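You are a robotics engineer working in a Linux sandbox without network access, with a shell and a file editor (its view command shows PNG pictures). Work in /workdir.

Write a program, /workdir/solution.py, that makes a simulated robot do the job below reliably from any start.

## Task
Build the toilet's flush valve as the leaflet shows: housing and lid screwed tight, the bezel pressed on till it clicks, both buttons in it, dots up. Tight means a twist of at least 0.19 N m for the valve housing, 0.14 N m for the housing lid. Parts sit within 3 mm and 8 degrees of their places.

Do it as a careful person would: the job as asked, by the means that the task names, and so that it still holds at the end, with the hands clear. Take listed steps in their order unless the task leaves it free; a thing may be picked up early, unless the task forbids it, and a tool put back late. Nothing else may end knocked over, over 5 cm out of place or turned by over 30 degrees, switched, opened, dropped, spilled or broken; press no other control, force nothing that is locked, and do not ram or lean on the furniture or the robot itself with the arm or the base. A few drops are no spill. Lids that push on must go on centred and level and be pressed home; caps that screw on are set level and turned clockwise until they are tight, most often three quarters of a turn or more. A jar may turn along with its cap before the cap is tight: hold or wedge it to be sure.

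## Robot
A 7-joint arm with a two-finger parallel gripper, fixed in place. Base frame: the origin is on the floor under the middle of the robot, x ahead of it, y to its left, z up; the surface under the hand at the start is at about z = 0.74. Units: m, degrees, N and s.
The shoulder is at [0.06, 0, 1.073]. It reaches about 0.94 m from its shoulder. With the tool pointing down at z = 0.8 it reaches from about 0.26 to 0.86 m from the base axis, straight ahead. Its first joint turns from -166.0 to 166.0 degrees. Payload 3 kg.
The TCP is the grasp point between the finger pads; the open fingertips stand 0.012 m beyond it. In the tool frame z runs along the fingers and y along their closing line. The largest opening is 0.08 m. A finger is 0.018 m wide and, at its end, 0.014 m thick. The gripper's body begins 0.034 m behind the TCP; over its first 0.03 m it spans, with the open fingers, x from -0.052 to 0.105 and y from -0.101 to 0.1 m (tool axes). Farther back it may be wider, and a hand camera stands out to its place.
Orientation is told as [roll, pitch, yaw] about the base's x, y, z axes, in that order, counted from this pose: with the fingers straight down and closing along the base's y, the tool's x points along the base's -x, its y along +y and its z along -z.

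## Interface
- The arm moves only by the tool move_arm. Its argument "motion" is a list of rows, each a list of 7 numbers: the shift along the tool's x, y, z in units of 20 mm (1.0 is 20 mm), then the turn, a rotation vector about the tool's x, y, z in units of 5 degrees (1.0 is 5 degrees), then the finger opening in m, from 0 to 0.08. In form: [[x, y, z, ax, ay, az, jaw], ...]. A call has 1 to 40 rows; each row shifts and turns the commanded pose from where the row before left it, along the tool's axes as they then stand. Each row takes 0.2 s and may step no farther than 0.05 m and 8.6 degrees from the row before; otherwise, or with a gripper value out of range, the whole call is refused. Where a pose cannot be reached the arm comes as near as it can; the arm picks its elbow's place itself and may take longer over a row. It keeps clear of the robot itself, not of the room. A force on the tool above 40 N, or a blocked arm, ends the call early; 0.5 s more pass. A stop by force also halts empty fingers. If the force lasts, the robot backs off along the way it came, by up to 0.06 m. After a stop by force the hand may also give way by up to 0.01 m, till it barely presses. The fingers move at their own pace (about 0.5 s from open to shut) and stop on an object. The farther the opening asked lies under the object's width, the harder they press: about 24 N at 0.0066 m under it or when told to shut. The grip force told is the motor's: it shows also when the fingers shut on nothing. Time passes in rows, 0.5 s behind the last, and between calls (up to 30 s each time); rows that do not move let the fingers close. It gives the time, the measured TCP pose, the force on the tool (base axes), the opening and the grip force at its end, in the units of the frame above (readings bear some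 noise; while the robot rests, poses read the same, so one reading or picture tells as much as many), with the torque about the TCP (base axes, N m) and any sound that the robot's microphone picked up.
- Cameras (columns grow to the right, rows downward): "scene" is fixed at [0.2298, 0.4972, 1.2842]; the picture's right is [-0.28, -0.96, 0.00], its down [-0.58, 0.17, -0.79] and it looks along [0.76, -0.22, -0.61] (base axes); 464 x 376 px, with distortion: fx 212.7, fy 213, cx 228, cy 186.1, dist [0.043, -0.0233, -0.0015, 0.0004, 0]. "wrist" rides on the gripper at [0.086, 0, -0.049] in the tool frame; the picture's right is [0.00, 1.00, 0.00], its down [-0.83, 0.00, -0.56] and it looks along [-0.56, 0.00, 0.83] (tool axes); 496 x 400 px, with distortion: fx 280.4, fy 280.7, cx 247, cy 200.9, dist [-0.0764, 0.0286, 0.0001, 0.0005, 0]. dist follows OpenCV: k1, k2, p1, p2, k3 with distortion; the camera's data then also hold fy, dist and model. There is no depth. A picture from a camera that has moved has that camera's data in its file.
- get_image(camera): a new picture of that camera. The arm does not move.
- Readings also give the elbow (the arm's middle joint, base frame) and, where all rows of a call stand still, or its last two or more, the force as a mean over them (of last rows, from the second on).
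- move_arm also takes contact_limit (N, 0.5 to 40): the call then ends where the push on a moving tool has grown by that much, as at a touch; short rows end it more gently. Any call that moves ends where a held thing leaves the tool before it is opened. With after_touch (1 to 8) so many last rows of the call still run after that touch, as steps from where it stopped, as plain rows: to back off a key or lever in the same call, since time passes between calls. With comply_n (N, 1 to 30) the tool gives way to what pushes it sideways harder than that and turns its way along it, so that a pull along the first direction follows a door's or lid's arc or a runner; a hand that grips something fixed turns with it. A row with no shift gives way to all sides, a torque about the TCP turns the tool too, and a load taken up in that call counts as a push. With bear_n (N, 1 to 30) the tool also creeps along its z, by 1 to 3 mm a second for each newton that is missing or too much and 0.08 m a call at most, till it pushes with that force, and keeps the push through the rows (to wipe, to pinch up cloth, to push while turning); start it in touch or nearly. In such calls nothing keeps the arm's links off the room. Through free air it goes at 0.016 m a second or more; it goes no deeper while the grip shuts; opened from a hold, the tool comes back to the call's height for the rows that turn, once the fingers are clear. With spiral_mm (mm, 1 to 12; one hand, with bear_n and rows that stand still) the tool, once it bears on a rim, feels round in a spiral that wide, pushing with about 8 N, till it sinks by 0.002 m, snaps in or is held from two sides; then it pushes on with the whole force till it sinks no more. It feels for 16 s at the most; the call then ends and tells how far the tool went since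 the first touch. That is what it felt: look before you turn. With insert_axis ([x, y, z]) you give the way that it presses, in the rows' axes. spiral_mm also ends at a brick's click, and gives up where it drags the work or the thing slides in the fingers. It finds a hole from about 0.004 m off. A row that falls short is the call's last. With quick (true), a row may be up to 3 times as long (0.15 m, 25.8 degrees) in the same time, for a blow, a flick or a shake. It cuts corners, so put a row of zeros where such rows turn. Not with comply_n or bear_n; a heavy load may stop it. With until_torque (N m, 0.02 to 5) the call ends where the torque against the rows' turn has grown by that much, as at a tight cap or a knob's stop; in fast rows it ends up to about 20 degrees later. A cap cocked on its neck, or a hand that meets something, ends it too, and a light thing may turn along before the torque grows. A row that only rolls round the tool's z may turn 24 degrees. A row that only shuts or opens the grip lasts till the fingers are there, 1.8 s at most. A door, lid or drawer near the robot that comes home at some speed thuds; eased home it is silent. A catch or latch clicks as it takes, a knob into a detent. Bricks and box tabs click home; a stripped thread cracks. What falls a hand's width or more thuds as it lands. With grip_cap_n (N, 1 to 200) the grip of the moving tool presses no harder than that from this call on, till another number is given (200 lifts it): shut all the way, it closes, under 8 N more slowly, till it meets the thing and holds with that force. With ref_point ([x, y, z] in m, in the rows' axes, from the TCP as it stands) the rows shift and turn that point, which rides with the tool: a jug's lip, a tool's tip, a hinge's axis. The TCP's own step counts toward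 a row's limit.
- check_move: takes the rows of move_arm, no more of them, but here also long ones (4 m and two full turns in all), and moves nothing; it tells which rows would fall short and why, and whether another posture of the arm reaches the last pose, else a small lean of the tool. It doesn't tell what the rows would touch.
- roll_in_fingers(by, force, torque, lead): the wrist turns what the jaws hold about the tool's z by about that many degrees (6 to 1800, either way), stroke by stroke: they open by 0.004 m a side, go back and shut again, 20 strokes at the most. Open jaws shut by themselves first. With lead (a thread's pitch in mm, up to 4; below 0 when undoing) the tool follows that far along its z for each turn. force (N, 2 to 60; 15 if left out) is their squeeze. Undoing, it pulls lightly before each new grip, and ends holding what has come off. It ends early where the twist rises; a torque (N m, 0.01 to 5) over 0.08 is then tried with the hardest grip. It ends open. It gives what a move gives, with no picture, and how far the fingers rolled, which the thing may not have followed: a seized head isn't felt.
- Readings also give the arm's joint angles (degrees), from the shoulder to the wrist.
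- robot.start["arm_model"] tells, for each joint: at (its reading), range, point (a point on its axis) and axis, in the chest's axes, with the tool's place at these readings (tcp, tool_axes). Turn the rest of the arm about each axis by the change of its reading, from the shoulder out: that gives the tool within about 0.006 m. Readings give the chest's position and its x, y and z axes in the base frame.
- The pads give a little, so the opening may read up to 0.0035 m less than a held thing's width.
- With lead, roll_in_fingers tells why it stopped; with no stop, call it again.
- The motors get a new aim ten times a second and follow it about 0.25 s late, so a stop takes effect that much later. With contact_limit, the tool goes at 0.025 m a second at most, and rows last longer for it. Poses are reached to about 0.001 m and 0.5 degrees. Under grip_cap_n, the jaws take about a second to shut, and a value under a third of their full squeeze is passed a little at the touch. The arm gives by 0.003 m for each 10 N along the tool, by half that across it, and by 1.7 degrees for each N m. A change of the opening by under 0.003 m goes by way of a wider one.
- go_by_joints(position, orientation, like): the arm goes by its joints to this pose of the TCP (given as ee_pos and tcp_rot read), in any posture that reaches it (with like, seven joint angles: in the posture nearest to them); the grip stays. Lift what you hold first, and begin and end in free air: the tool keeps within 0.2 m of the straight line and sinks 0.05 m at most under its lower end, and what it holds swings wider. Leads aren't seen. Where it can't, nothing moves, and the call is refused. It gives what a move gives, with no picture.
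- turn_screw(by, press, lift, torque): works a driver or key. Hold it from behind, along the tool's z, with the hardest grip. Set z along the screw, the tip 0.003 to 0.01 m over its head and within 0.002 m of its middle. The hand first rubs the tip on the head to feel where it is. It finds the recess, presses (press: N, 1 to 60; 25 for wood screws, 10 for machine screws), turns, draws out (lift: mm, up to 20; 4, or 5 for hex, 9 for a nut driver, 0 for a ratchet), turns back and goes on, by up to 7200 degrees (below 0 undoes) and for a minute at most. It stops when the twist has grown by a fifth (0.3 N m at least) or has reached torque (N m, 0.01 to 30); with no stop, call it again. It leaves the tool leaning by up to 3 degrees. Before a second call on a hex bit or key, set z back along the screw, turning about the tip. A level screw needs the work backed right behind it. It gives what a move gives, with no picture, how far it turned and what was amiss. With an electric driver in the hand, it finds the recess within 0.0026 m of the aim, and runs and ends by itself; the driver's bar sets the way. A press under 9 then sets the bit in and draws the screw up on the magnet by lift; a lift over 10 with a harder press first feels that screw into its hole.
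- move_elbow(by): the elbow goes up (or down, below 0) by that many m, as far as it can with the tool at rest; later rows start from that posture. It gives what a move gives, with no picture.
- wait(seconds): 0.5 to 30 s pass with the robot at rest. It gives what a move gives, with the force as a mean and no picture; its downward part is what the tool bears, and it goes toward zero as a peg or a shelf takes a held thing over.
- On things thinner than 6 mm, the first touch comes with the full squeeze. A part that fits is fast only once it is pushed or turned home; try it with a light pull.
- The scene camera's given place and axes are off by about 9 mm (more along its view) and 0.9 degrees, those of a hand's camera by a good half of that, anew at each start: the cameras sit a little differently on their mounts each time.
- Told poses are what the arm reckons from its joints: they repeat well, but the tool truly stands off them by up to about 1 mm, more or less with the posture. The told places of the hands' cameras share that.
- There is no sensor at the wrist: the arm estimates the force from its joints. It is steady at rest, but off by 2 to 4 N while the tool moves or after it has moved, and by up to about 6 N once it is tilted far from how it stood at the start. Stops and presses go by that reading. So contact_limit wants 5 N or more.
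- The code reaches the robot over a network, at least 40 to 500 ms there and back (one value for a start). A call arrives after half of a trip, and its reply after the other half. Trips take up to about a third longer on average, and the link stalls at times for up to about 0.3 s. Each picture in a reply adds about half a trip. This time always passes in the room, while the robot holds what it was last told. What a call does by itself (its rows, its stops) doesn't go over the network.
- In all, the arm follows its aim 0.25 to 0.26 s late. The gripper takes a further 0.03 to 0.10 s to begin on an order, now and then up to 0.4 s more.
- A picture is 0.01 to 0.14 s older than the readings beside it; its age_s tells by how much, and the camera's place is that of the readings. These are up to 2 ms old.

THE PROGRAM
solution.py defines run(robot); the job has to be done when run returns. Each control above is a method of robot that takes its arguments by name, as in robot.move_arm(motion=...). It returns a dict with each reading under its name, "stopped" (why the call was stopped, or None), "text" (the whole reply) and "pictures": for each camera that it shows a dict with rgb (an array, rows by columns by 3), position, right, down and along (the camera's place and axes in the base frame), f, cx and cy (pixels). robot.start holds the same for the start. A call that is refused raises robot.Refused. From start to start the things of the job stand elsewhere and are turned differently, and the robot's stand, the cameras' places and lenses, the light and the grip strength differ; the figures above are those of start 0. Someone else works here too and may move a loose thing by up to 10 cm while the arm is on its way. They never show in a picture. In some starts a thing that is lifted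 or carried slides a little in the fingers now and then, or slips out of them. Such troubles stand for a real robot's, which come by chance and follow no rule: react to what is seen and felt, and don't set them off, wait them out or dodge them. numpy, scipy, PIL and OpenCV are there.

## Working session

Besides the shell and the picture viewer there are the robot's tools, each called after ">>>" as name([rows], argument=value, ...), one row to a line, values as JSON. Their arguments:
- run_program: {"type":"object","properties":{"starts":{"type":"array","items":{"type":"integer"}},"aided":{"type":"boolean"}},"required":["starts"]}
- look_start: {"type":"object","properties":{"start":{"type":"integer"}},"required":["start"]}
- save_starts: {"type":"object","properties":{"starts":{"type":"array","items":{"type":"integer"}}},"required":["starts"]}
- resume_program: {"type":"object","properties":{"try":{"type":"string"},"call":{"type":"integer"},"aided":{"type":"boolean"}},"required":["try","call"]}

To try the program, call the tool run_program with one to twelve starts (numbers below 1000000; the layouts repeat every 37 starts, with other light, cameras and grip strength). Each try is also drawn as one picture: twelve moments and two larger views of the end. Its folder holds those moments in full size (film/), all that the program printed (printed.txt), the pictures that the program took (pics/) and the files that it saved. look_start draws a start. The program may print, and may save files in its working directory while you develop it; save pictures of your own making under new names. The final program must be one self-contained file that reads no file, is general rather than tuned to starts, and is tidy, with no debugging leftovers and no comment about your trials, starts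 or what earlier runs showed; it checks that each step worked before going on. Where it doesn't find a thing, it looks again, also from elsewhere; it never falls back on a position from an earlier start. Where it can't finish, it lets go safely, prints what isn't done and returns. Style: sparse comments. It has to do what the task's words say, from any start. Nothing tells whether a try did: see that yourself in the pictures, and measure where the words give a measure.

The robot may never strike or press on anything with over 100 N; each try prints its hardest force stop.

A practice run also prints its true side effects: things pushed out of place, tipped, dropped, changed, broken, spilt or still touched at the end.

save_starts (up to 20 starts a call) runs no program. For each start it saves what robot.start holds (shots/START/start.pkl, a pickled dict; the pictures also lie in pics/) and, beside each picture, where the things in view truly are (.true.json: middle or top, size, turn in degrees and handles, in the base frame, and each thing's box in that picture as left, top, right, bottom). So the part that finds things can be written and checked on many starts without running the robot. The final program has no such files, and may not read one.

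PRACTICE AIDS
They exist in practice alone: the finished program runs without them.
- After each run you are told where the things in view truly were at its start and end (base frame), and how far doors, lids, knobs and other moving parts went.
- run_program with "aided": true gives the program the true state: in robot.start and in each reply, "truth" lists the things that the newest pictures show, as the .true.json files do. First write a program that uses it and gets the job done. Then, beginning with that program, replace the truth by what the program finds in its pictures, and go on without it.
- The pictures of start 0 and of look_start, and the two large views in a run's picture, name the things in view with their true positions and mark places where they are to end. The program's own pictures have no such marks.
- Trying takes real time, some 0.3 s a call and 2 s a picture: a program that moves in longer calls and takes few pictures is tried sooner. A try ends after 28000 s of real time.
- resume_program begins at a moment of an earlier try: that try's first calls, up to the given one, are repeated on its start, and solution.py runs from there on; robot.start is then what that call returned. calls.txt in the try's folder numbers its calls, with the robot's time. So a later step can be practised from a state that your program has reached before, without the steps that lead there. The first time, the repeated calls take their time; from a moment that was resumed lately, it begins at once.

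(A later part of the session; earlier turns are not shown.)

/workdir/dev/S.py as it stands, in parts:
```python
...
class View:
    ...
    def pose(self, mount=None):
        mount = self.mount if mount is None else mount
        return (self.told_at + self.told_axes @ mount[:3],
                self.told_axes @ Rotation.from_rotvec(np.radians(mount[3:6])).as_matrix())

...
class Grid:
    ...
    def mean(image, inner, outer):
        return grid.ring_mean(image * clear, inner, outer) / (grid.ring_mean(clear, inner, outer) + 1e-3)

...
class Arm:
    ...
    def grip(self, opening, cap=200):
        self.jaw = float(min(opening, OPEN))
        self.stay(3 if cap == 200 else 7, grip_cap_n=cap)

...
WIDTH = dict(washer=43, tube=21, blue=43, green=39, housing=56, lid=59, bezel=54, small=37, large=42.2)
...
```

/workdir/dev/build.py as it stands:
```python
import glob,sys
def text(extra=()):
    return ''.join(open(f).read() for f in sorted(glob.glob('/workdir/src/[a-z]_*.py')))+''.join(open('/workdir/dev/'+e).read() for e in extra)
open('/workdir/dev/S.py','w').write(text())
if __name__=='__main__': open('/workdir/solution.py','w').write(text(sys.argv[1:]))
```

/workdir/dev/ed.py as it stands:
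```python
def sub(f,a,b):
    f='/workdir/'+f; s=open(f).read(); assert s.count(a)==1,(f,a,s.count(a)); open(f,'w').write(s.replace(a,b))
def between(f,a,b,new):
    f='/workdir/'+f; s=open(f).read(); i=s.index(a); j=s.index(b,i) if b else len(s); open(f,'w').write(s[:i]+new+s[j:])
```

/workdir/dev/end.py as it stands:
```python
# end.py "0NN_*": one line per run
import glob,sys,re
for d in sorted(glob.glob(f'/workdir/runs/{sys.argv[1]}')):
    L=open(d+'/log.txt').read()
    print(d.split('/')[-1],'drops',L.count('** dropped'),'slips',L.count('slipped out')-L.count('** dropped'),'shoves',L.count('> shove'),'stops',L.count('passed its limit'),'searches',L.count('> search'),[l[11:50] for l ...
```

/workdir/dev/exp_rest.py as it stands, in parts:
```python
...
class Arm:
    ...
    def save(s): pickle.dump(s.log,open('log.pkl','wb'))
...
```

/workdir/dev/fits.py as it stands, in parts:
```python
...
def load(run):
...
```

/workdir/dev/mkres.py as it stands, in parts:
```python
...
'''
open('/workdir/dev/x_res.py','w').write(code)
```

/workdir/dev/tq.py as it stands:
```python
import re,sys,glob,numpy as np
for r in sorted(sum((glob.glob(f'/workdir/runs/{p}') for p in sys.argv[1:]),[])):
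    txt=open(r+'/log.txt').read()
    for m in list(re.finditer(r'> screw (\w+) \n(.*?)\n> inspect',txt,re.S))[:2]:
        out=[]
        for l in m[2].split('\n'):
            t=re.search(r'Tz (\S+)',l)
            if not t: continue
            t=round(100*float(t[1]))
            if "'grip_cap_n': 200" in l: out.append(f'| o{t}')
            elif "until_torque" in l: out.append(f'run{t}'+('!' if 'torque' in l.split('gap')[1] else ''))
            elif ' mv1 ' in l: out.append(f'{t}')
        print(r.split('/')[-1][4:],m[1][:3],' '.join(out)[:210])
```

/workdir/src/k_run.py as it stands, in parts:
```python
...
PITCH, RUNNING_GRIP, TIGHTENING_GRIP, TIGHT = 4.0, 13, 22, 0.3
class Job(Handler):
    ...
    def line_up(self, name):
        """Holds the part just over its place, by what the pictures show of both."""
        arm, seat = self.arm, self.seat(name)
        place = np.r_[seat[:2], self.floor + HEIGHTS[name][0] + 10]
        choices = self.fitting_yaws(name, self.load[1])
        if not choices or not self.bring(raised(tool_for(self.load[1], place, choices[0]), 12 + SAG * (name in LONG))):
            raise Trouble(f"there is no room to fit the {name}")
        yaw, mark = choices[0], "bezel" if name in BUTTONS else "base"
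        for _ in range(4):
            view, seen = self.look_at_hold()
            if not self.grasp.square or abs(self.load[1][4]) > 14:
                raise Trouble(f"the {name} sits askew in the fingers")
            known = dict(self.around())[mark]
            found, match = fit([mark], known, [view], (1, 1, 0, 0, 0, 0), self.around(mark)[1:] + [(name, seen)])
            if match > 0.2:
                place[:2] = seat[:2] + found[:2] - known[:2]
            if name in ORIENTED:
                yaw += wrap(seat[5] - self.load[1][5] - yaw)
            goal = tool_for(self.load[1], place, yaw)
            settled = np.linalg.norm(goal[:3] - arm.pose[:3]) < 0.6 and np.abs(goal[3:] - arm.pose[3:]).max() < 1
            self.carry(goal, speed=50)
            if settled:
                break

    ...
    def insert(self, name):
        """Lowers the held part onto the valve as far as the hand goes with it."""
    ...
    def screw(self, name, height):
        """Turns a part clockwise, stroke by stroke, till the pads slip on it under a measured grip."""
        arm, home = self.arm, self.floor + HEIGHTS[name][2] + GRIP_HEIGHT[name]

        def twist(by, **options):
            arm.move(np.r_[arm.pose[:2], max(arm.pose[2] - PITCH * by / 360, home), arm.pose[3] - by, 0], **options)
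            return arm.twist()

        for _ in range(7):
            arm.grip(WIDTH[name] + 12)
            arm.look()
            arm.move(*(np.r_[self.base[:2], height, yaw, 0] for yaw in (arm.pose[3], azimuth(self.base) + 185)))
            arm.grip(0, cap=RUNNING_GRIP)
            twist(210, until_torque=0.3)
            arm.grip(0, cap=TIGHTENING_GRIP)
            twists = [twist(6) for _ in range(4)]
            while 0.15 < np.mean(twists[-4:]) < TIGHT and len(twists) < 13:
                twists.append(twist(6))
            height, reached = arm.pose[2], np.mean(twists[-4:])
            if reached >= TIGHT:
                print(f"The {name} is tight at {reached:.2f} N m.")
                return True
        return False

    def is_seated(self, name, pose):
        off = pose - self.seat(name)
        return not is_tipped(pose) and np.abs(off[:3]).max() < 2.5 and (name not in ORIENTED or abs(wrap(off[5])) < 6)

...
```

```bash
cd /workdir/runs; f(){ awk "/> put_on $2/{p=1} /> add bezel/{p=0} p" $1/log.txt | grep -v "^    [ng]\|fit@slid\|fit@line_up\|fit@look" | sed -e "s/{'grip_cap_n': /{/; s/{'until_torque': /{u/; s/{'contact_limit': /{c/; s/  */ /g" | cut -c1-135; }; f 038_start115 lid | sed -n 1,75p
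```

```text
> put_on lid 
> pick lid 
 #310 t=510 stay {200} [600.7 250.3 902.1] [ 0. 0. 19.] F [ 0. 1. -0.] Tz 0.07 gap 74.7 0.0 
 #311 t=512 mv11 [541.4 -78.8 820.5] [ 0. 0. 21.] F [-2. 0. 0.] Tz 0.0 gap 74.7 0.1 
 #314 t=514 mv1 [541.5 -78.7 809.2] [ 0. 0. 21.] F [ 1. 1. -0.] Tz 0.02 gap 74.7 0.0 
 #315 t=517 mv2 {c12} [541.8 -78.3 754.8] [ 0. 0. 21.] F [ 1. 0. -2.] Tz 0.03 gap 74.7 0.1 
 fit@close_on #317 ['lid'] d [-0.29 -0.36 -0. -0. -0. -0. ] q=0.64
 #318 t=519 mv1 {c12} [541.7 -78.2 754.7] [-0. 0. 21.] F [0. 1. 1.] Tz 0.12 gap 74.7 0.1 
 #319 t=520 stay {200} [541.6 -78.6 754.6] [-0. 0. 21.] F [1. 0. 0.] Tz 0.14 gap 57.7 33.3 
 fit@close_on #321 ['lid'] d [ 0.14 0.02 0.15 -0. -0. -0. ] q=0.60
 fit@close_on #321 ['lid'] d [ 0.15 0.02 0.15 -0. -0. -0. ] q=0.60
 #322 t=522 mv2 [541.1 -78.7 773.2] [ 0. 0. 21.] F [ 0. 0. -0.] Tz -0.02 gap 57.7 33.2 
> insert lid 
 #323 t=527 mv18 [600.3 250. 903.1] [ 0. 0. 20.] F [-0. 1. -1.] Tz -0.07 gap 30.6 32.7 
 #326 t=529 mv2 [598.1 249.3 913.6] [-0. -4. 20.] F [-1. 0. 0.] Tz -0.04 gap 30.6 33.3 
 #329 t=531 mv1 [598.8 250.2 913.1] [ 0. -3. 20.] F [-1. -0. -0.] Tz 0.21 gap 30.6 32.7 
 #332 t=533 mv1 [598.4 248.9 913.6] [ 0. -3. 20.] F [-0. 2. 0.] Tz -0.03 gap 30.6 33.3 
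 #335 t=535 mv1 [598.3 250.5 913.4] [ 0. -4. 20.] F [ 0. -2. 0.] Tz -0.05 gap 30.6 33.3 
 #336 t=537 mv6 {c12} [598.8 250.6 886.6] [-0. -4. 20.] F [-0. 1. 2.] Tz 0.09 gap 30.6 32.6 stopped in row 6: the force on the tool cha
 #337 t=538 mv3 [597.4 248.8 912.6] [ 0. -3. 20.] F [ 0. 1. -1.] Tz -0.04 gap 30.6 32.5 
 #338 t=540 mv3 [597.5 248.9 925.2] [ 0. -3. 20.] F [1. 1. 0.] Tz -0.03 gap 30.6 33.0 
 #341 t=542 mv2 [599. 249.3 913.3] [ 0. -4. 20.] F [0. 0. 0.] Tz 0.12 gap 30.6 33.4 
 #344 t=544 mv1 [597.9 250.1 913.5] [-0. -4. 20.] F [-0. 1. 0.] Tz 0.02 gap 30.6 33.2 
 #347 t=545 mv1 [597.8 250. 913.2] [ 0. -3. 20.] F [-0. 0. 2.] Tz 0.0 gap 30.6 32.6 
 #348 t=547 mv6 {c12} [598.4 249.5 886.3] [-0. -4. 20.] F [-1. -1. 10.] Tz 0.03 gap 30.6 32.5 
> screw lid 
 #349 t=549 stay {200} [598.4 249.4 886.4] [-0. -4. 20.] F [-1. 0. 1.] Tz -0.02 gap 70.5 0.1 
 #352 t=556 mv25 [599.6 250.2 853.1] [ -0. -0. -150.] F [-1. 1. 0.] Tz 0.17 gap 70.5 0.1 
 #353 t=559 stay {13} [599.8 249.8 853.2] [ -0. -0. -150.] F [0. 0. 2.] Tz 0.12 gap 49.9 11.4 
 #354 t=561 mv27 {u0.3} [600.1 250.2 853.7] [ 0. -0. -177.] F [ 0. -0. 1.] Tz -0.09 gap 50.4 13.5 stopped in row 5: the torque grew by 
 #355 t=563 stay {22} [600.1 250.2 853.7] [ 0. -0. -177.] F [-1. 1. 1.] Tz -0.21 gap 50.3 19.3 
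 #356 t=564 mv1 [599.9 250.2 854. ] [ 0. -0. 178.] F [-1. 1. -3.] Tz 0.46 gap 50.4 19.8 
 #357 t=565 mv1 [599.8 250.3 854.5] [ 0. -0. 171.] F [-1. 1. -2.] Tz 0.29 gap 50.4 19.5 
 #358 t=566 mv1 [600.2 250.2 854.8] [ 0. -0. 165.] F [-0. 1. -1.] Tz 0.19 gap 49.8 17.6 
 #359 t=566 mv1 [599.9 250.3 854.8] [ 0. -0. 160.] F [-0. -0. -1.] Tz 0.5 gap 50.4 18.9 
 #360 t=568 stay {200} [599.9 250.3 854.8] [ 0. -0. 159.] F [-2. 2. -0.] Tz -0.08 gap 64.4 0.0 
 #361 t=569 mv3 [599.5 250.1 909.2] [ 0. -0. 159.] F [-0. 0. 1.] Tz 0.14 gap 64.4 0.1 
> inspect lid 
 #362 t=570 mv3 [599.6 250.1 909.3] [ 0. -0. 159.] F [0. 0. 0.] Tz 0.2 gap 64.4 0.1 
 #365 t=575 mv15 [600. 250.1 909.3] [-0. -0. 59.] F [-1. 1. -0.] Tz 0.07 gap 64.4 0.0 
 fit@inspect #367 ['lid'] d [ 0.02 0.02 -11.94 0. 0. 0. ] q=0.10
 fit@inspect #367 ['lid'] d [ 0.01 -0.17 3.76 -0. 0. -0. ] q=0.07
> tidy_up 
 #368 t=577 stay {200} [600. 250. 909.3] [-0. -0. 59.] F [-0. 0. -0.] Tz 0.09 gap 80.0 0.0 
> search lid 
 #369 t=580 mv10 [ 582.6 242.9 1033.8] [-0. 22. 25.] F [ 0. 1. -0.] Tz 0.02 gap 80.0 0.0 
 #372 t=584 mv14 [ 608.1 232.6 1033.8] [ 0. 22. 115.] F [-2. -0. -1.] Tz 0.18 gap 80.0 0.0 
 #375 t=589 mv14 [ 617.3 258.6 1033.6] [ 0. 22. -155.] F [-1. 1. 1.] Tz -0.08 gap 80.0 0.0 
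 leads [379. 137.]
 made out q=0.54 [372. 133. 758.] [0. 0. 0.]
> study lid 
 #378 t=600 mv10 [428.8 157.3 899.7] [ -0. -5. -157.] F [ 0. 1. -0.] Tz 0.17 gap 80.0 0.1 
 #381 t=604 mv14 [397.6 75.6 900.4] [ 0. -5. 113.] F [-1. 1. 0.] Tz 0.05 gap 80.0 0.1 
 #384 t=609 mv16 [337.5 117.1 997. ] [ 0. 15. 22.] F [ 0. 0. -0.] Tz 0.06 gap 80.0 0.0 
 #385 t=611 move_elbow {'by': 0.3} [337.4 116.9 997.3] [ 0. 15. 23.] F [0. 0. 0.] Tz 0.09 gap 80.0 0.1 out of reach, approached as far 
 #388 t=616 mv16 [349.2 189.2 900.7] [ -0. -5. -67.] F [-2. 1. 0.] Tz 0.07 gap 80.0 0.2 
 #389 t=617 move_elbow {'by': 0.3} [348.3 189.1 899.4] [ -0. -5. -67.] F [-2. 1. 0.] Tz 0.16 gap 80.0 0.1 out of reach, approached as f
 leads [373. 132.]
 made out q=0.52 [372. 132. 758.] [0. 0. 2.]
 made out q=0.52 [372. 132. 758.] [0. 0. 2.]
 studied lid True (array([372.4, 132.1, 757.7]), array([0., 0., 2.])) truth []
> put_on lid 
> pick lid 
 #392 t=631 stay {200} [348.6 188.9 899.6] [ 0. -5. -67.] F [-0. 0. -1.] Tz 0.02 gap 75.0 0.0 
 #393 t=635 mv18 [373.3 131.5 821.2] [ 0. 0. 53.] F [-1. 1. 0.] Tz 0.16 gap 75.0 0.0 
 #396 t=637 mv1 [373.2 132.2 810.5] [ 0. 0. 53.] F [-0. 1. -0.] Tz 0.14 gap 75.0 0.1 
 #397 t=640 mv2 {c12} [372.4 132.5 755.4] [ 0. 0. 53.] F [-1. 2. 0.] Tz 0.07 gap 75.0 0.1 
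 fit@close_on #399 ['lid'] d [-0.07 -0.19 -0. 0. -0. 0. ] q=0.58
 #400 t=642 mv1 {c12} [372.5 132.5 755.5] [ 0. 0. 53.] F [-1. 2. 1.] Tz 0.06 gap 75.0 0.1 
 #401 t=643 stay {200} [372.5 132.5 755.5] [ 0. 0. 53.] F [-0. 1. 1.] Tz 0.05 gap 57.8 33.3 
 fit@close_on #403 ['lid'] d [-0.49 0.48 -0.09 -0. -0. -0. ] q=0.53
 fit@close_on #403 ['lid'] d [-0.53 0.49 -0.08 -0. -0. -0. ] q=0.55
 #404 t=645 mv2 [372.3 132.7 773.6] [-0. 0. 53.] F [ 0. 1. -0.] Tz -0.02 gap 57.8 32.9 
> insert lid 
 #405 t=649 mv16 [601.5 249. 903. ] [ 0. -0. 54.] F [-1. 0. -1.] Tz -0.13 gap 57.5 32.3 
```

```bash
cd /workdir; ls runs/038_start115/pics | grep png | awk -F_ '$1>=318 && $1<=368' | tr '\n' ' '; cat dev/sheet.py | head -20; sed -n 344,353p runs/038_start115/calls.txt; grep -n "#34[89] \|#35[0-3] " runs/038_start115/log.txt | cut -c1-260
```

```text
326_wrist.png 340_wrist.png 343_wrist.png 347_wrist.png 351_wrist.png 355_wrist.png 360_wrist.png 363_wrist.png 366_wrist.png import pickle,sys,json,numpy as np,cv2
def load(s): return pickle.load(open(f'/workdir/shots/{s}/start.pkl','rb'))
for cam in ('scene','wrist'):
  for k in range(0,20,12):
    ims=[]
    for s in range(k,k+12):
        try: d=load(s)
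        except Exception: ims.append(np.zeros((400,500,3),np.uint8)); continue
        im=np.zeros((400,500,3),np.uint8); r=d['pictures'][cam]['rgb'][:400,:500]; im[:r.shape[0],:r.shape[1]]=r
        cv2.putText(im,str(s),(5,20),0,0.7,(255,255,0),2); ims.append(im)
    sh=np.vstack([np.hstack(ims[i:i+4]) for i in range(0,12,4)])
    cv2.imwrite(f'/workdir/view/{cam}_{k}.png',sh[...,::-1])
for s in range(20):
    d=load(s)
    print(s,d['ee_pos'],d['tcp_rot'],d['chest position'],[ (c,p['rgb'].shape,p['f'],np.round(p['position'],2).tolist(),p['model']) for c,p in d['pictures'].items()])
344 543.5 s move_arm
345 544.3 s move_arm
346 544.4 s get_image
347 545.3 s move_arm
348 547.4 s move_arm
349 549.4 s move_arm
350 550.1 s move_arm
351 550.2 s get_image
352 556.1 s move_arm
353 559.3 s move_arm
451:  #348 t=547 mv6 {'contact_limit': 12} [598.4 249.5 886.3] [-0. -4. 20.] F [-1. -1. 10.] Tz 0.03 gap 30.6 32.5 
453:  #349 t=549 stay {'grip_cap_n': 200} [598.4 249.4 886.4] [-0. -4. 20.] F [-1.  0.  1.] Tz -0.02 gap 70.5 0.1 
454:  #352 t=556 mv25  [599.6 250.2 853.1] [  -0.   -0. -150.] F [-1.  1.  0.] Tz 0.17 gap 70.5 0.1 
455:  #353 t=559 stay {'grip_cap_n': 13} [599.8 249.8 853.2] [  -0.   -0. -150.] F [0. 0. 2.] Tz 0.12 gap 49.9 11.4 
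```

```bash
cd /workdir; python3 - <<'EOF'
from PIL import Image, ImageDraw
import glob
ps=sorted(glob.glob('runs/038_start115/pics/*wrist.png'))
print(len(ps)); 
import re
calls=[l.split()[0] for l in open('runs/038_start115/calls.txt') if 'get_image' in l]
idx=[calls.index(str(c))+1 for c in (325,346,351,364)]
print(idx,[ps[i] for i in idx])
S=Image.new('RGB',(4*372,300))
for k,i in enumerate(idx):
    im=Image.open(ps[i]).convert('RGB').resize((372,300)); ImageDraw.Draw(im).text((4,4),ps[i][-13:],fill=(255,255,0)); S.paste(im,(k*372,0))
S.save('view/l115.png')
EOF
```

```text
150
[78, 84, 85, 86] ['runs/038_start115/pics/360_wrist.png', 'runs/038_start115/pics/381_wrist.png', 'runs/038_start115/pics/386_wrist.png', 'runs/038_start115/pics/400_wrist.png']
```

View /workdir/view/l115.png

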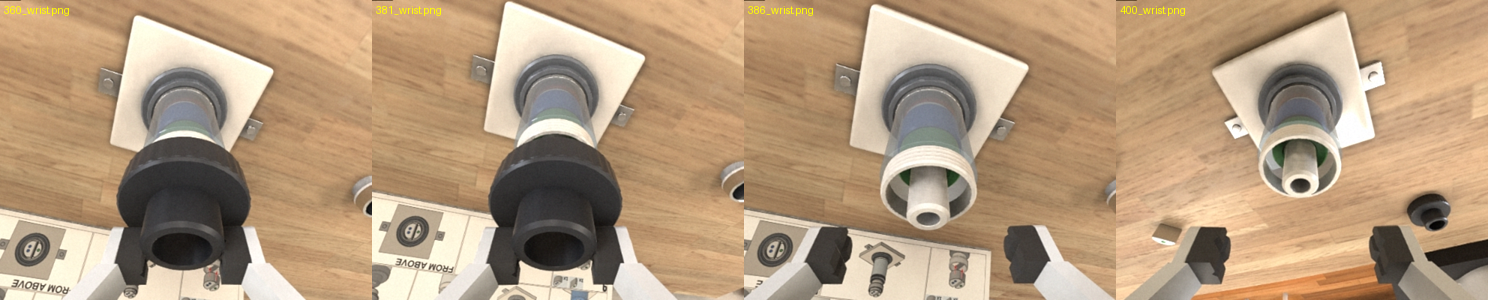

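```bash
cd /workdir/runs; grep -h "'grip_cap_n': 13}" 02[4-9]*/log.txt 03*/log.txt | grep -o "gap [0-9.]*" | awk '{printf "%d\n",$2+0.5}' | sort -n | uniq -c | tr '\n' ';'; echo; cd ../dev; cat > /tmp/t.py <<'EOF'
import sys; sys.path.insert(0,'/workdir/dev')
from ed import *
between('src/k_run.py','''            arm.grip(0, cap=RUNNING_GRIP)''','''    def is_seated''','''            arm.grip(0, cap=RUNNING_GRIP)
            if arm.gap < WIDTH[name] - 6:
                break
            twist(210, until_torque=0.3)
            arm.grip(0, cap=TIGHTENING_GRIP)
            twists = [twist(6) for _ in range(4)]
            while np.mean(twists[-4:]) > 0.15 and sum(twists[-7:]) < 7 * TIGHT and len(twists) < 13:
                twists.append(twist(6))
            if sum(twists[-7:]) >= 7 * TIGHT:
                print(f"The {name} is tight at {np.mean(twists[-7:]):.2f} N m.")
                return True
            height = arm.pose[2]
        return False

''')
sub('src/k_run.py','''            if not self.grasp.square or abs(self.load[1][4]) > 14:''','''            if not self.grasp.square or abs(self.load[1][4]) > 14 or arm.gap < WIDTH[name] - 10:''')
EOF
python3 /tmp/t.py; python3 end.py "038_*"; grep "^> \|!!\|noticed.*\[" ../runs/038_start121/log.txt | cut -c1-60 | grep -v noticed | tr '\n' ';' | cut -c1-1600
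```

```text
      1 50;     96 55;     95 56;     24 57;    216 58;      6 59;
038_start110 drops 0 slips 1 shoves 0 stops 0 searches 1 [] 
038_start111 drops 0 slips 2 shoves 0 stops 0 searches 4 [] 
038_start112 drops 0 slips 0 shoves 0 stops 0 searches 0 [] 
038_start113 drops 0 slips 1 shoves 0 stops 0 searches 2 [] 
038_start114 drops 0 slips 0 shoves 0 stops 0 searches 0 [] 
038_start115 drops 0 slips 2 shoves 0 stops 0 searches 3 [] 
038_start116 drops 0 slips 0 shoves 0 stops 0 searches 0 [] 
038_start117 drops 0 slips 0 shoves 0 stops 0 searches 0 [] 
038_start118 drops 0 slips 0 shoves 0 stops 0 searches 0 [] 
038_start119 drops 0 slips 0 shoves 0 stops 0 searches 0 [] 
038_start120 drops 0 slips 0 shoves 0 stops 0 searches 0 [] 
038_start121 drops 0 slips 0 shoves 0 stops 0 searches 4 [] 
> survey ;> add washer ;> tidy_up ;> put_on washer ;> pick washer ;> insert washer ;> inspect washer ;> add tube ;> tidy_up ;> put_on tube ;> pick tube ;> insert tube ;> inspect tube ;> add blue ;> tidy_up ;> put_on blue ;> pick blue ;> insert blue ;> inspect blue ;> add green ;> tidy_up ;> put_on green ;> pick green ;> insert green ;> inspect green ;> add housing ;> tidy_up ;> put_on housing ;> pick housing ;> insert housing ;> screw housing ;> inspect housing ;> add lid ;> tidy_up ;> put_on lid ;> pick lid ;> insert lid ;> screw lid ;> inspect lid ;> add bezel ;> tidy_up ;> put_on bezel ;> pick bezel ;> insert bezel ;> inspect bezel ;> add small ;> tidy_up ;> put_on small ;> pick small ;> study small ;> search small ;> study small ;> pick small {'any_way': True};> study small ;> search small ;> study small ;> tidy_up ;> set_down ;> study small ;> pick small ;> pick small {'any_way': True};> search small ;> study small ;> search small ;> study small ;> tidy_up ;> set_down ;>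 study small ;> pick small ;> pick small {'any_way': True};> tidy_up ;> set_down ;> pick small ;> insert small ;> inspect small ;> add large ;> tidy_up ;> put_on large ;> pick large ;> insert large ;> inspect large ;> withdraw ;
```

```bash
cd /workdir/runs; awk "/> put_on small/{p=1} /> add large/{p=0} p" 038_start121/log.txt | sed -e "s/{'grip_cap_n': /{/; s/{'contact_limit': /{c/; s/  */ /g" | cut -c1-150 | sed -n 1,26p; echo ...; awk "/> put_on small/{p=1} /> add large/{p=0} p" 038_start121/log.txt | grep "studied\|grasp\|^>\|stay {\|c.*limit\|see_again" | sed -e "s/{'grip_cap_n': /{/; s/{'contact_limit': /{c/; s/  */ /g" | cut -c1-130 | sed -n 10,52p
```

```text
> put_on small 
 grasp 0 [617. -41. 771. 78. 0.] True [ 0. 0. -0.]
> pick small 
 grasp 2 [763. 356. 771. 44. 0.] True [0. 0. 0.]
 #333 t=539 stay {200} [599.6 150.6 932. ] [-0. 0. 31.] F [-2. 2. 2.] Tz 0.02 gap 53.2 0.0 
 #334 t=542 mv10 [761.9 356.4 837.4] [-0. -0. 44.] F [-1. 2. 1.] Tz 0.11 gap 53.2 0.0 
 noticed small[759.4 353.1 44.8]
 #337 t=544 mv1 [763.4 356.2 826.9] [ 0. 0. 45.] F [-1. 2. 2.] Tz -0.01 gap 53.2 0.0 
 #338 t=547 mv2 {c12} [762.4 356.1 770.8] [ 0. 0. 45.] F [0. 0. 2.] Tz 0.03 gap 53.2 0.1 
 fit@close_on #340 ['small'] d [-1.15 -0.8 -0. -0. 0. -0.29] q=0.02
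 #341 t=550 stay {200} [762.5 356. 771. ] [ 0. 0. 45.] F [-0. 1. 2.] Tz 0.01 gap 53.2 0.1 
 #342 t=550 mv2 [762.3 355.4 835.1] [ 0. 0. 45.] F [-1. 3. 1.] Tz 0.03 gap 53.2 0.2 
> study small 
 #343 t=555 mv17 [730.9 408. 900.9] [ 0. -5. -63.] F [-2. 1. 1.] Tz 0.02 gap 53.2 0.0 
 #346 t=560 mv14 [703.6 325.3 901.2] [ 0. -5. 27.] F [ 2. 1. -1.] Tz -0.08 gap 53.2 0.0 
 #349 t=564 mv14 [787.1 297.2 902. ] [ 0. -5. 117.] F [-1. -1. 1.] Tz -0.09 gap 53.2 0.0 
 #352 t=572 mv29 [792.4 370.6 997.6] [ 0. 15. -153.] F [-0. 1. 1.] Tz 0.04 gap 53.2 0.1 
 leads [842. 407.]
 made out q=0.05 [763. 348. 755.] [173. 180. -0.]
 studied small False truth []
> search small 
 #355 t=584 mv14 [ 747.1 325. 1033.8] [ 0. 22. 117.] F [-2. 2. -1.] Tz 0.09 gap 53.2 0.2 
 #358 t=589 mv14 [ 754.8 350.4 1033. ] [ 0. 22. -153.] F [-1. 1. 0.] Tz 0.02 gap 53.2 0.1 
 noticed
 leads [554. 188.] [843. 406.] [588. 617.] [585. 593.]
 noticed
...
> search small 
> study small 
 studied small True (array([847.7, 402.4, 749.5]), array([225., -90., -0.])) truth []
> pick small {'any_way': True}
 grasp 89 [848. 402. 759. 195. 45.] False [ 0 -90 0]
 #361 t=616 stay {200} [ 754.7 350.6 1033.2] [ 0. 22. -153.] F [-1. 1. 1.] Tz -0.02 gap 59.1 0.1 
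 fit@see_again #364 ['small'] d [-0.56 -0.2 -0. -0.95 -0. 0. ] q=0.23
 #366 t=623 mv2 {c12} [847.3 401.5 760.5] [ 0. 45. -166.] F [0. 2. 1.] Tz -0.11 gap 59.1 0.1 
 #367 t=625 stay {200} [847.3 401.4 760.5] [ 0. 45. -166.] F [-1. 2. 1.] Tz -0.1 gap 0.0 21.3 
 #368 t=627 stay {200} [847.2 401.5 760.5] [ 0. 45. -166.] F [-1. 2. 2.] Tz -0.12 gap 59.7 0.2 
> study small 
 studied small False truth []
> search small 
> study small 
 studied small True (array([802.2, 383.7, 749.7]), array([126., 90., 0.])) truth []
 grasp 61 [802. 384. 760. 36. -33.] False [90 90 0]
 #379 t=676 stay {200} [746.6 354.7 901.9] [ 0. -5. 28.] F [-0. 0. -1.] Tz 0.08 gap 40.8 0.1 
 fit@see_again #382 ['small'] d [-0.58 -0.06 0. 1.05 -0. -0. ] q=0.23
 #384 t=683 mv2 {c12} [800.9 383.2 759.6] [ -0. -33. 37.] F [-0. 2. 0.] Tz 0.02 gap 40.8 0.1 
 #385 t=684 stay {200} [800.9 383.2 759.6] [ -0. -33. 37.] F [0. 2. 0.] Tz 0.03 gap 25.4 30.6 
> tidy_up 
> set_down 
 #391 t=697 mv2 {c7} [616.9 373. 766.2] [ 0. -33. 173.] F [ 0. 2. -0.] Tz 0.12 gap 25.4 30.8 
 #392 t=698 stay {200} [616.9 373. 765.8] [ 0. -33. 173.] F [ 0. 2. -0.] Tz 0.12 gap 39.4 0.0 
> study small 
 studied small True (array([621.5, 373.3, 749.7]), array([263., 90., -0.])) truth []
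> pick small 
> pick small {'any_way': True}
 grasp 12 [621. 366. 760. 83. -32.] True [ 0. 0. 180.]
 #406 t=739 stay {200} [582.9 423.6 901.6] [ -0. -5. -56.] F [-1. 1. -0.] Tz 0.02 gap 53.2 0.0 
 fit@see_again #410 ['small'] d [-0.24 -0.35 -0. 0.31 0. -0. ] q=0.08
> search small 
> study small 
 studied small True (array([621.5, 373.3, 749.7]), array([263., 90., -0.])) truth []
 grasp 37 [621. 366. 760. 83. -32.] True [ 0. 0. 180.]
 #432 t=804 stay {200} [587.4 425.4 900.6] [ -0. -5. -56.] F [ 1. 0. -1.] Tz 0.0 gap 53.2 0.0 
 fit@see_again #436 ['small'] d [-0.51 -0.33 -0. 0.44 -0. -0. ] q=0.09
> search small 
> study small 
 studied small True (array([621.2, 373.3, 749.7]), array([263., 90., -0.])) truth []
 grasp 52 [621. 373. 757. 173. 0.] False [90 90 0]
 #458 t=867 stay {200} [587.2 423.5 901.6] [ -0. -5. -56.] F [0. 2. 1.] Tz 0.05 gap 40.2 0.1 
 fit@see_again #461 ['small'] d [-1.07 -0.45 -0. 2.54 0. 0. ] q=0.34
```

```bash
cd /workdir; cat > dev/pp.py <<'EOF'
# pp.py RUN call... : the pictures of those calls side by side
import sys,glob
from PIL import Image, ImageDraw
r='/workdir/runs/'+sys.argv[1]; ps=sorted(glob.glob(r+'/pics/*wrist.png'),key=lambda p:int(p.split('/')[-1].split('_')[0]))
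calls=[l.split()[0] for l in open(r+'/calls.txt') if 'get_image' in l]
S=Image.new('RGB',(len(sys.argv[2:])*434,350))
for k,c in enumerate(sys.argv[2:]):
    im=Image.open(ps[calls.index(c)+1]).convert('RGB').resize((434,350)); ImageDraw.Draw(im).text((4,4),c,fill=(255,255,0)); S.paste(im,(k*434,0))
S.save('/workdir/view/pp.png')
EOF
python3 dev/pp.py 038_start121 336 340 345; grep "#33[78] " runs/038_start121/log.txt | cut -c1-220
```

```text
  #337 t=544 mv1  [763.4 356.2 826.9] [ 0.  0. 45.] F [-1.  2.  2.] Tz -0.01 gap 53.2 0.0 
  #338 t=547 mv2 {'contact_limit': 12} [762.4 356.1 770.8] [ 0.  0. 45.] F [0. 0. 2.] Tz 0.03 gap 53.2 0.1 
```

View /workdir/view/pp.png

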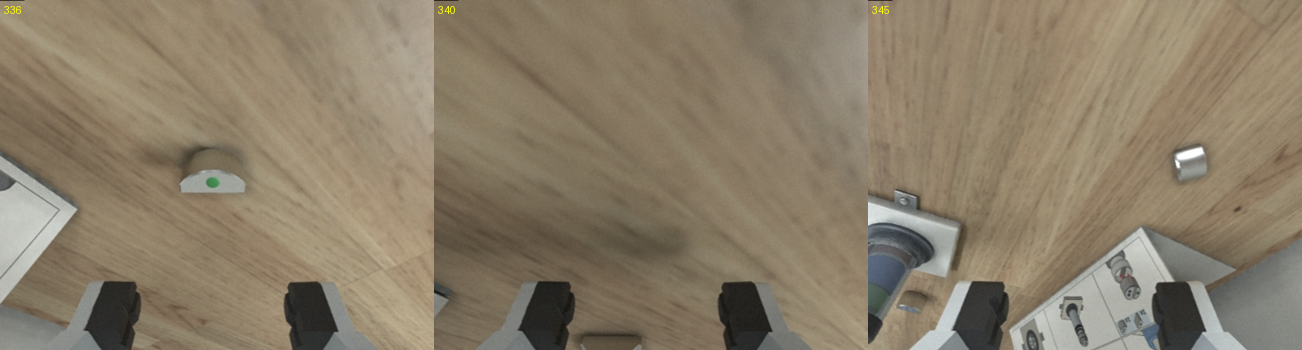

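```bash
cd /workdir/dev; python3 build.py x_log.py; python3 -c "import S"; sed -n '/def screw/,/return False/p' ../src/k_run.py
```

```text
    def screw(self, name, height):
        """Turns a part clockwise, stroke by stroke, till the pads slip on it under a measured grip."""
        arm, home = self.arm, self.floor + HEIGHTS[name][2] + GRIP_HEIGHT[name]

        def twist(by, **options):
            arm.move(np.r_[arm.pose[:2], max(arm.pose[2] - PITCH * by / 360, home), arm.pose[3] - by, 0], **options)
            return arm.twist()

        for _ in range(7):
            arm.grip(WIDTH[name] + 12)
            arm.look()
            arm.move(*(np.r_[self.base[:2], height, yaw, 0] for yaw in (arm.pose[3], azimuth(self.base) + 185)))
            arm.grip(0, cap=RUNNING_GRIP)
            if arm.gap < WIDTH[name] - 6:
                break
            twist(210, until_torque=0.3)
            arm.grip(0, cap=TIGHTENING_GRIP)
            twists = [twist(6) for _ in range(4)]
            while np.mean(twists[-4:]) > 0.15 and sum(twists[-7:]) < 7 * TIGHT and len(twists) < 13:
                twists.append(twist(6))
            if sum(twists[-7:]) >= 7 * TIGHT:
                print(f"The {name} is tight at {np.mean(twists[-7:]):.2f} N m.")
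                return True
            height = arm.pose[2]
        return False
```

>>> run_program(starts=[122,123,124,125,126,127,128,129,130,131,132,133])

```text
start 122: the program ran to its end; ended at 940 s after 559 calls; force stops 0; side effects: none; picture: runs/039_start122/film.png
truly, at the start (base frame, m): seal washer middle [0.842, 0.181, 0.744], turned 97.0 degrees; overflow tube middle [0.767, 0.053, 0.784], turned -9.0 degrees; blue float middle [0.667, 0.591, 0.755], turned 130.0 degrees; green float middle [0.517, 0.209, 0.75], turned -62.0 degrees; large flush button middle [0.612, 0.22, 0.753], turned -146.0 degrees; small flush button middle [0.657, 0.396, 0.753], turned 2.0 degrees; valve housing middle [0.797, 0.327, 0.786], turned -36.0 degrees; housing lid middle [0.774, -0.108, 0.757], turned 115.0 degrees; button bezel middle [0.579, 0.402, 0.757], turned 154.0 degrees
truly, at the end (base frame, m): seal washer middle [0.7, 0.201, 0.774], turned 71.0 degrees; blue float middle [0.7, 0.2, 0.798], turned 143.0 degrees; green float middle [0.7, 0.2, 0.823], turned -64.0 degrees; large flush button middle [0.7, 0.19, 0.892], turned -90.0 degrees; small flush button middle [0.7, 0.215, 0.892], turned -90.0 degrees; valve housing middle [0.7, 0.2, 0.806], turned 162.0 degrees; housing lid middle [0.7, 0.2, 0.857], turned 116.0 degrees; button bezel middle [0.7, 0.2, 0.878], turned -90.0 degrees
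Setback: the large slipped out.
The housing is tight at 0.51 N m.
The lid is tight at 0.54 N m.
The valve is built.

start 123: the program ran to its end; ended at 844 s after 490 calls; force stops 0; side effects: none; picture: runs/039_start123/film.png
truly, at the start (base frame, m): seal washer middle [0.524, 0.14, 0.744], turned -140.0 degrees; overflow tube middle [0.738, -0.055, 0.784], turned -148.0 degrees; blue float middle [0.712, 0.266, 0.755], turned 25.0 degrees; green float middle [0.611, -0.025, 0.75], turned -75.0 degrees; large flush button middle [0.823, 0.133, 0.753], turned 78.0 degrees; small flush button middle [0.615, 0.133, 0.753], turned -63.0 degrees; valve housing middle [0.816, 0.212, 0.786], turned -154.0 degrees; housing lid middle [0.657, -0.141, 0.757], turned 175.0 degrees; button bezel middle [0.704, 0.544, 0.757], turned -148.0 degrees
truly, at the end (base frame, m): seal washer middle [0.7, 0.1, 0.774], turned -137.0 degrees; blue float middle [0.701, 0.1, 0.798], turned -117.0 degrees; green float middle [0.7, 0.1, 0.823], turned -75.0 degrees; large flush button middle [0.7, 0.09, 0.892], turned -90.0 degrees; small flush button middle [0.699, 0.116, 0.892], turned -89.0 degrees; valve housing middle [0.7, 0.1, 0.806], turned 25.0 degrees; housing lid middle [0.7, 0.1, 0.857], turned 177.0 degrees; button bezel middle [0.7, 0.1, 0.878], turned -90.0 degrees
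The housing is tight at 0.38 N m.
The lid is tight at 0.45 N m.
The valve is built.

start 124: the program ran to its end; ended at 611 s after 416 calls; force stops 0; side effects: none; picture: runs/039_start124/film.png
truly, at the start (base frame, m): seal washer middle [0.449, 0.246, 0.744], turned -96.0 degrees; overflow tube middle [0.728, 0.258, 0.784], turned 48.0 degrees; blue float middle [0.438, 0.436, 0.755], turned 138.0 degrees; green float middle [0.581, 0.033, 0.75], turned -79.0 degrees; large flush button middle [0.495, -0.114, 0.753], turned 139.0 degrees; small flush button middle [0.503, 0.515, 0.753], turned 43.0 degrees; valve housing middle [0.626, 0.377, 0.786], turned 173.0 degrees; housing lid middle [0.64, -0.112, 0.757], turned 135.0 degrees; button bezel middle [0.712, 0.465, 0.757], turned 88.0 degrees
truly, at the end (base frame, m): seal washer middle [0.6, 0.25, 0.774], turned -98.0 degrees; blue float middle [0.6, 0.25, 0.798], turned 139.0 degrees; green float middle [0.6, 0.249, 0.823], turned -78.0 degrees; large flush button middle [0.6, 0.24, 0.892], turned -90.0 degrees; small flush button middle [0.6, 0.264, 0.892], turned -90.0 degrees; valve housing middle [0.6, 0.25, 0.806], turned -5.0 degrees; housing lid middle [0.6, 0.25, 0.857], turned 135.0 degrees; button bezel middle [0.6, 0.25, 0.878], turned -90.0 degrees
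The housing is tight at 0.40 N m.
The lid is tight at 0.42 N m.
The valve is built.

start 125: the program ran to its end; ended at 638 s after 433 calls; force stops 0; side effects: none; picture: runs/039_start125/film.png
truly, at the start (base frame, m): seal washer middle [0.654, 0.508, 0.744], turned 110.0 degrees; overflow tube middle [0.733, -0.083, 0.784], turned 0.0 degrees; blue float middle [0.535, 0.167, 0.755], turned -154.0 degrees; green float middle [0.759, -0.149, 0.75], turned 25.0 degrees; large flush button middle [0.438, -0.046, 0.753], turned -129.0 degrees; small flush button middle [0.749, 0.177, 0.753], turned 113.0 degrees; valve housing middle [0.68, 0.425, 0.786], turned -110.0 degrees; housing lid middle [0.488, 0.052, 0.757], turned 91.0 degrees; button bezel middle [0.531, 0.251, 0.757], turned 82.0 degrees
truly, at the end (base frame, m): seal washer middle [0.65, 0.1, 0.774], turned 109.0 degrees; blue float middle [0.651, 0.101, 0.798], turned -154.0 degrees; green float middle [0.65, 0.101, 0.823], turned 27.0 degrees; large flush button middle [0.65, 0.091, 0.892], turned -90.0 degrees; small flush button middle [0.65, 0.116, 0.892], turned -89.0 degrees; valve housing middle [0.65, 0.1, 0.806], turned 70.0 degrees; housing lid middle [0.65, 0.1, 0.857], turned 88.0 degrees; button bezel middle [0.65, 0.1, 0.878], turned -90.0 degrees
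The housing is tight at 0.44 N m.
The lid is tight at 0.35 N m.
The valve is built.

start 126: the program ran to its end; ended at 732 s after 468 calls; force stops 0; side effects: none; picture: runs/039_start126/film.png
truly, at the start (base frame, m): seal washer middle [0.61, 0.576, 0.744], turned 126.0 degrees; overflow tube middle [0.521, 0.497, 0.784], turned -113.0 degrees; blue float middle [0.327, 0.491, 0.755], turned -161.0 degrees; green float middle [0.58, 0.277, 0.75], turned 72.0 degrees; large flush button middle [0.624, 0.41, 0.753], turned -105.0 degrees; small flush button middle [0.454, 0.731, 0.753], turned 0.0 degrees; valve housing middle [0.327, 0.835, 0.786], turned -170.0 degrees; housing lid middle [0.46, 0.41, 0.757], turned -173.0 degrees; button bezel middle [0.211, 0.539, 0.757], turned 79.0 degrees
truly, at the end (base frame, m): seal washer middle [0.424, 0.566, 0.774], turned 143.0 degrees; blue float middle [0.424, 0.566, 0.798], turned -162.0 degrees; green float middle [0.425, 0.565, 0.823], turned 71.0 degrees; large flush button middle [0.432, 0.558, 0.892], turned -45.0 degrees; small flush button middle [0.414, 0.577, 0.892], turned -45.0 degrees; valve housing middle [0.424, 0.566, 0.806], turned 45.0 degrees; housing lid middle [0.424, 0.566, 0.857], turned -171.0 degrees; button bezel middle [0.424, 0.566, 0.878], turned -45.0 degrees
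The housing is tight at 0.53 N m.
The lid is tight at 0.49 N m.
The valve is built.

start 127: the program ran to its end; ended at 891 s after 513 calls; force stops 0; side effects: none; picture: runs/039_start127/film.png
truly, at the start (base frame, m): seal washer middle [0.708, 0.033, 0.744], turned 35.0 degrees; overflow tube middle [0.703, 0.329, 0.784], turned -18.0 degrees; blue float middle [0.819, 0.353, 0.755], turned -58.0 degrees; green float middle [0.822, 0.178, 0.75], turned -3.0 degrees; large flush button middle [0.817, 0.013, 0.753], turned 160.0 degrees; small flush button middle [0.666, 0.395, 0.753], turned -79.0 degrees; valve housing middle [0.822, 0.249, 0.786], turned 177.0 degrees; housing lid middle [0.678, -0.139, 0.757], turned 73.0 degrees; button bezel middle [0.55, 0.331, 0.757], turned -157.0 degrees
truly, at the end (base frame, m): seal washer middle [0.7, 0.2, 0.774], turned 34.0 degrees; blue float middle [0.7, 0.2, 0.798], turned -61.0 degrees; green float middle [0.701, 0.201, 0.823], turned -18.0 degrees; large flush button middle [0.701, 0.191, 0.892], turned -90.0 degrees; small flush button middle [0.7, 0.216, 0.892], turned -90.0 degrees; valve housing middle [0.7, 0.2, 0.806], turned 19.0 degrees; housing lid middle [0.7, 0.2, 0.857], turned 73.0 degrees; button bezel middle [0.7, 0.2, 0.878], turned -90.0 degrees
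Setback: the blue slipped out.
The housing is tight at 0.46 N m.
The lid is tight at 0.43 N m.
The valve is built.

start 128: the program ran to its end; ended at 759 s after 489 calls; force stops 0; side effects: none; picture: runs/039_start128/film.png
truly, at the start (base frame, m): seal washer middle [0.679, 0.068, 0.744], turned 23.0 degrees; overflow tube middle [0.507, -0.057, 0.784], turned -179.0 degrees; blue float middle [0.534, 0.358, 0.755], turned 111.0 degrees; green float middle [0.597, 0.02, 0.75], turned 8.0 degrees; large flush button middle [0.789, 0.0, 0.753], turned 168.0 degrees; small flush button middle [0.77, 0.354, 0.753], turned 24.0 degrees; valve housing middle [0.606, 0.471, 0.786], turned -57.0 degrees; housing lid middle [0.686, 0.338, 0.757], turned 37.0 degrees; button bezel middle [0.712, 0.537, 0.757], turned 79.0 degrees
truly, at the end (base frame, m): seal washer middle [0.6, 0.2, 0.774], turned 23.0 degrees; blue float middle [0.6, 0.2, 0.798], turned 109.0 degrees; green float middle [0.6, 0.199, 0.823], turned 23.0 degrees; large flush button middle [0.601, 0.19, 0.892], turned -90.0 degrees; small flush button middle [0.6, 0.215, 0.892], turned -91.0 degrees; valve housing middle [0.6, 0.2, 0.806], turned 123.0 degrees; housing lid middle [0.6, 0.2, 0.857], turned 39.0 degrees; button bezel middle [0.6, 0.2, 0.878], turned -91.0 degrees
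The housing is tight at 0.36 N m.
The lid is tight at 0.56 N m.
The valve is built.

start 129: the program ran to its end; ended at 859 s after 477 calls; force stops 0; side effects: none; picture: runs/039_start129/film.png
truly, at the start (base frame, m): seal washer middle [0.671, 0.094, 0.744], turned 173.0 degrees; overflow tube middle [0.555, -0.05, 0.784], turned -107.0 degrees; blue float middle [0.686, 0.369, 0.755], turned -142.0 degrees; green float middle [0.73, 0.27, 0.75], turned -93.0 degrees; large flush button middle [0.55, 0.157, 0.753], turned 38.0 degrees; small flush button middle [0.619, 0.379, 0.753], turned 92.0 degrees; valve housing middle [0.441, 0.185, 0.786], turned 9.0 degrees; housing lid middle [0.792, -0.049, 0.757], turned 169.0 degrees; button bezel middle [0.567, 0.653, 0.757], turned 154.0 degrees
truly, at the end (base frame, m): seal washer middle [0.6, 0.25, 0.774], turned 174.0 degrees; blue float middle [0.601, 0.25, 0.798], turned -143.0 degrees; green float middle [0.601, 0.25, 0.823], turned -96.0 degrees; large flush button middle [0.6, 0.24, 0.892], turned -89.0 degrees; small flush button middle [0.6, 0.265, 0.892], turned -89.0 degrees; valve housing middle [0.6, 0.25, 0.806], turned -172.0 degrees; housing lid middle [0.6, 0.25, 0.857], turned 169.0 degrees; button bezel middle [0.6, 0.25, 0.878], turned -90.0 degrees
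The housing is tight at 0.44 N m.
The lid is tight at 0.46 N m.
The valve is built.

start 130: the program ran to its end; ended at 713 s after 442 calls; force stops 0; side effects: none; picture: runs/039_start130/film.png
truly, at the start (base frame, m): seal washer middle [0.666, 0.353, 0.744], turned 160.0 degrees; overflow tube middle [0.648, -0.154, 0.784], turned 10.0 degrees; blue float middle [0.567, 0.176, 0.755], turned 41.0 degrees; green float middle [0.573, -0.135, 0.75], turned -115.0 degrees; large flush button middle [0.75, -0.076, 0.753], turned -100.0 degrees; small flush button middle [0.711, 0.144, 0.753], turned 93.0 degrees; valve housing middle [0.523, 0.29, 0.786], turned 79.0 degrees; housing lid middle [0.731, 0.002, 0.757], turned -54.0 degrees; button bezel middle [0.73, 0.484, 0.757], turned -66.0 degrees
truly, at the end (base frame, m): seal washer middle [0.6, 0.051, 0.774], turned 173.0 degrees; blue float middle [0.6, 0.05, 0.798], turned 42.0 degrees; green float middle [0.599, 0.05, 0.823], turned -114.0 degrees; large flush button middle [0.6, 0.04, 0.892], turned -90.0 degrees; small flush button middle [0.6, 0.066, 0.892], turned -90.0 degrees; valve housing middle [0.6, 0.05, 0.806], turned -103.0 degrees; housing lid middle [0.6, 0.05, 0.857], turned -53.0 degrees; button bezel middle [0.6, 0.05, 0.878], turned -90.0 degrees
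The housing is tight at 0.54 N m.
The lid is tight at 0.48 N m.
The valve is built.

start 131: the program ran to its end; ended at 651 s after 439 calls; force stops 0; side effects: none; picture: runs/039_start131/film.png
truly, at the start (base frame, m): seal washer middle [0.496, 0.317, 0.744], turned 1.0 degrees; overflow tube middle [0.62, 0.067, 0.784], turned -9.0 degrees; blue float middle [0.632, 0.398, 0.755], turned 87.0 degrees; green float middle [0.482, 0.125, 0.75], turned -143.0 degrees; large flush button middle [0.732, 0.197, 0.753], turned -145.0 degrees; small flush button middle [0.475, 0.191, 0.753], turned -179.0 degrees; valve housing middle [0.707, 0.372, 0.786], turned -79.0 degrees; housing lid middle [0.51, -0.069, 0.757], turned -28.0 degrees; button bezel middle [0.396, 0.392, 0.757], turned -120.0 degrees
truly, at the end (base frame, m): seal washer middle [0.6, 0.2, 0.774], turned -3.0 degrees; blue float middle [0.6, 0.2, 0.798], turned 87.0 degrees; green float middle [0.6, 0.201, 0.823], turned -152.0 degrees; large flush button middle [0.599, 0.191, 0.892], turned -90.0 degrees; small flush button middle [0.6, 0.215, 0.892], turned -89.0 degrees; valve housing middle [0.6, 0.2, 0.806], turned 102.0 degrees; housing lid middle [0.6, 0.2, 0.857], turned -29.0 degrees; button bezel middle [0.6, 0.2, 0.878], turned -90.0 degrees
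The housing is tight at 0.68 N m.
The lid is tight at 0.47 N m.
The valve is built.

start 132: the program ran to its end; ended at 1037 s after 640 calls; force stops 0; side effects: none; picture: runs/039_start132/film.png
truly, at the start (base frame, m): seal washer middle [0.457, 0.251, 0.744], turned -12.0 degrees; overflow tube middle [0.48, 0.16, 0.784], turned -164.0 degrees; blue float middle [0.601, 0.291, 0.755], turned -149.0 degrees; green float middle [0.685, -0.262, 0.75], turned 2.0 degrees; large flush button middle [0.599, -0.074, 0.753], turned -160.0 degrees; small flush button middle [0.765, 0.081, 0.753], turned -19.0 degrees; valve housing middle [0.7, 0.32, 0.786], turned -175.0 degrees; housing lid middle [0.694, -0.109, 0.757], turned -49.0 degrees; button bezel middle [0.719, 0.428, 0.757], turned -129.0 degrees
truly, at the end (base frame, m): seal washer middle [0.6, 0.1, 0.774], turned 19.0 degrees; blue float middle [0.6, 0.1, 0.798], turned -147.0 degrees; green float middle [0.6, 0.101, 0.823], turned -14.0 degrees; large flush button middle [0.6, 0.09, 0.892], turned -89.0 degrees; small flush button middle [0.6, 0.115, 0.892], turned -90.0 degrees; valve housing middle [0.6, 0.1, 0.806], turned 0.0 degrees; housing lid middle [0.6, 0.1, 0.857], turned -49.0 degrees; button bezel middle [0.6, 0.1, 0.878], turned -90.0 degrees
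Setback: the tube slipped out.
Setback: the tube slipped out.
The housing is tight at 0.31 N m.
The lid is tight at 0.38 N m.
Setback: the bezel slipped out.
Setback: the large slipped out.
The valve is built.

start 133: the program ran to its end; ended at 711 s after 458 calls; force stops 0; side effects: none; picture: runs/039_start133/film.png
truly, at the start (base frame, m): seal washer middle [0.46, 0.361, 0.744], turned 19.0 degrees; overflow tube middle [0.682, -0.095, 0.784], turned -69.0 degrees; blue float middle [0.808, 0.354, 0.755], turned -4.0 degrees; green float middle [0.654, 0.003, 0.75], turned 68.0 degrees; large flush button middle [0.827, 0.093, 0.753], turned -163.0 degrees; small flush button middle [0.767, 0.448, 0.753], turned 89.0 degrees; valve housing middle [0.513, 0.254, 0.786], turned 146.0 degrees; housing lid middle [0.492, -0.053, 0.757], turned 78.0 degrees; button bezel middle [0.723, 0.365, 0.757], turned 132.0 degrees
truly, at the end (base frame, m): seal washer middle [0.699, 0.2, 0.774], turned 20.0 degrees; blue float middle [0.7, 0.2, 0.798], turned 24.0 degrees; green float middle [0.701, 0.2, 0.823], turned 70.0 degrees; large flush button middle [0.7, 0.19, 0.892], turned -90.0 degrees; small flush button middle [0.7, 0.215, 0.892], turned -90.0 degrees; valve housing middle [0.7, 0.2, 0.806], turned -36.0 degrees; housing lid middle [0.7, 0.2, 0.857], turned 77.0 degrees; button bezel middle [0.7, 0.2, 0.878], turned -90.0 degrees
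The housing is tight at 0.32 N m.
The lid is tight at 0.33 N m.
The valve is built.
```

```bash
cd /workdir/dev; python3 tq.py "039_start13[23]" "039_start12[58]" | sed 's/.*| \(o[-0-9]* run[^|]*| o[-0-9]*\)$/\1/'; python3 end.py "039_*" | cut -c1-90; grep -h -o "heard[^|]*" ../runs/039_*/log.txt | sort | uniq -c; grep -h "end cpu" ../runs/039_*/log.txt | awk '{printf "%d ",$3}'
```

```text
o5 run-12! 39 40 98 69 44 74 | o19
o17 run19! 47 41 33 82 57 47 57 | o22
o1 run-30! 30 15 7 55 35 23 | o-9
o-11 run-29! 55 52 35 47 | o-12
o-5 run-10! 34 33 57 37 16 -3 60 | o-6
o1 run15! 35 23 16 55 50 22 55 | o-1
o0 run-16! 36 23 7 47 23 16 8 47 23 24 | o-14
o-13 run-27! 13 42 35 7 5 23 41 | o-15
039_start122 drops 0 slips 1 shoves 0 stops 0 searches 2 [] 
039_start123 drops 0 slips 0 shoves 0 stops 0 searches 0 [] 
039_start124 drops 0 slips 0 shoves 0 stops 0 searches 0 [] 
039_start125 drops 0 slips 0 shoves 0 stops 0 searches 0 [] 
039_start126 drops 0 slips 0 shoves 0 stops 0 searches 0 [] 
039_start127 drops 0 slips 1 shoves 0 stops 0 searches 1 [] 
039_start128 drops 0 slips 0 shoves 0 stops 0 searches 1 [] 
039_start129 drops 0 slips 0 shoves 0 stops 0 searches 0 [] 
039_start130 drops 0 slips 0 shoves 0 stops 0 searches 0 [] 
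039_start131 drops 0 slips 0 shoves 0 stops 0 searches 1 [] 
039_start132 drops 0 slips 4 shoves 0 stops 0 searches 5 [] 
039_start133 drops 0 slips 0 shoves 0 stops 0 searches 0 [] 
     12 heard: snap
160 70 57 60 73 78 77 75 80 71 205 72 
```

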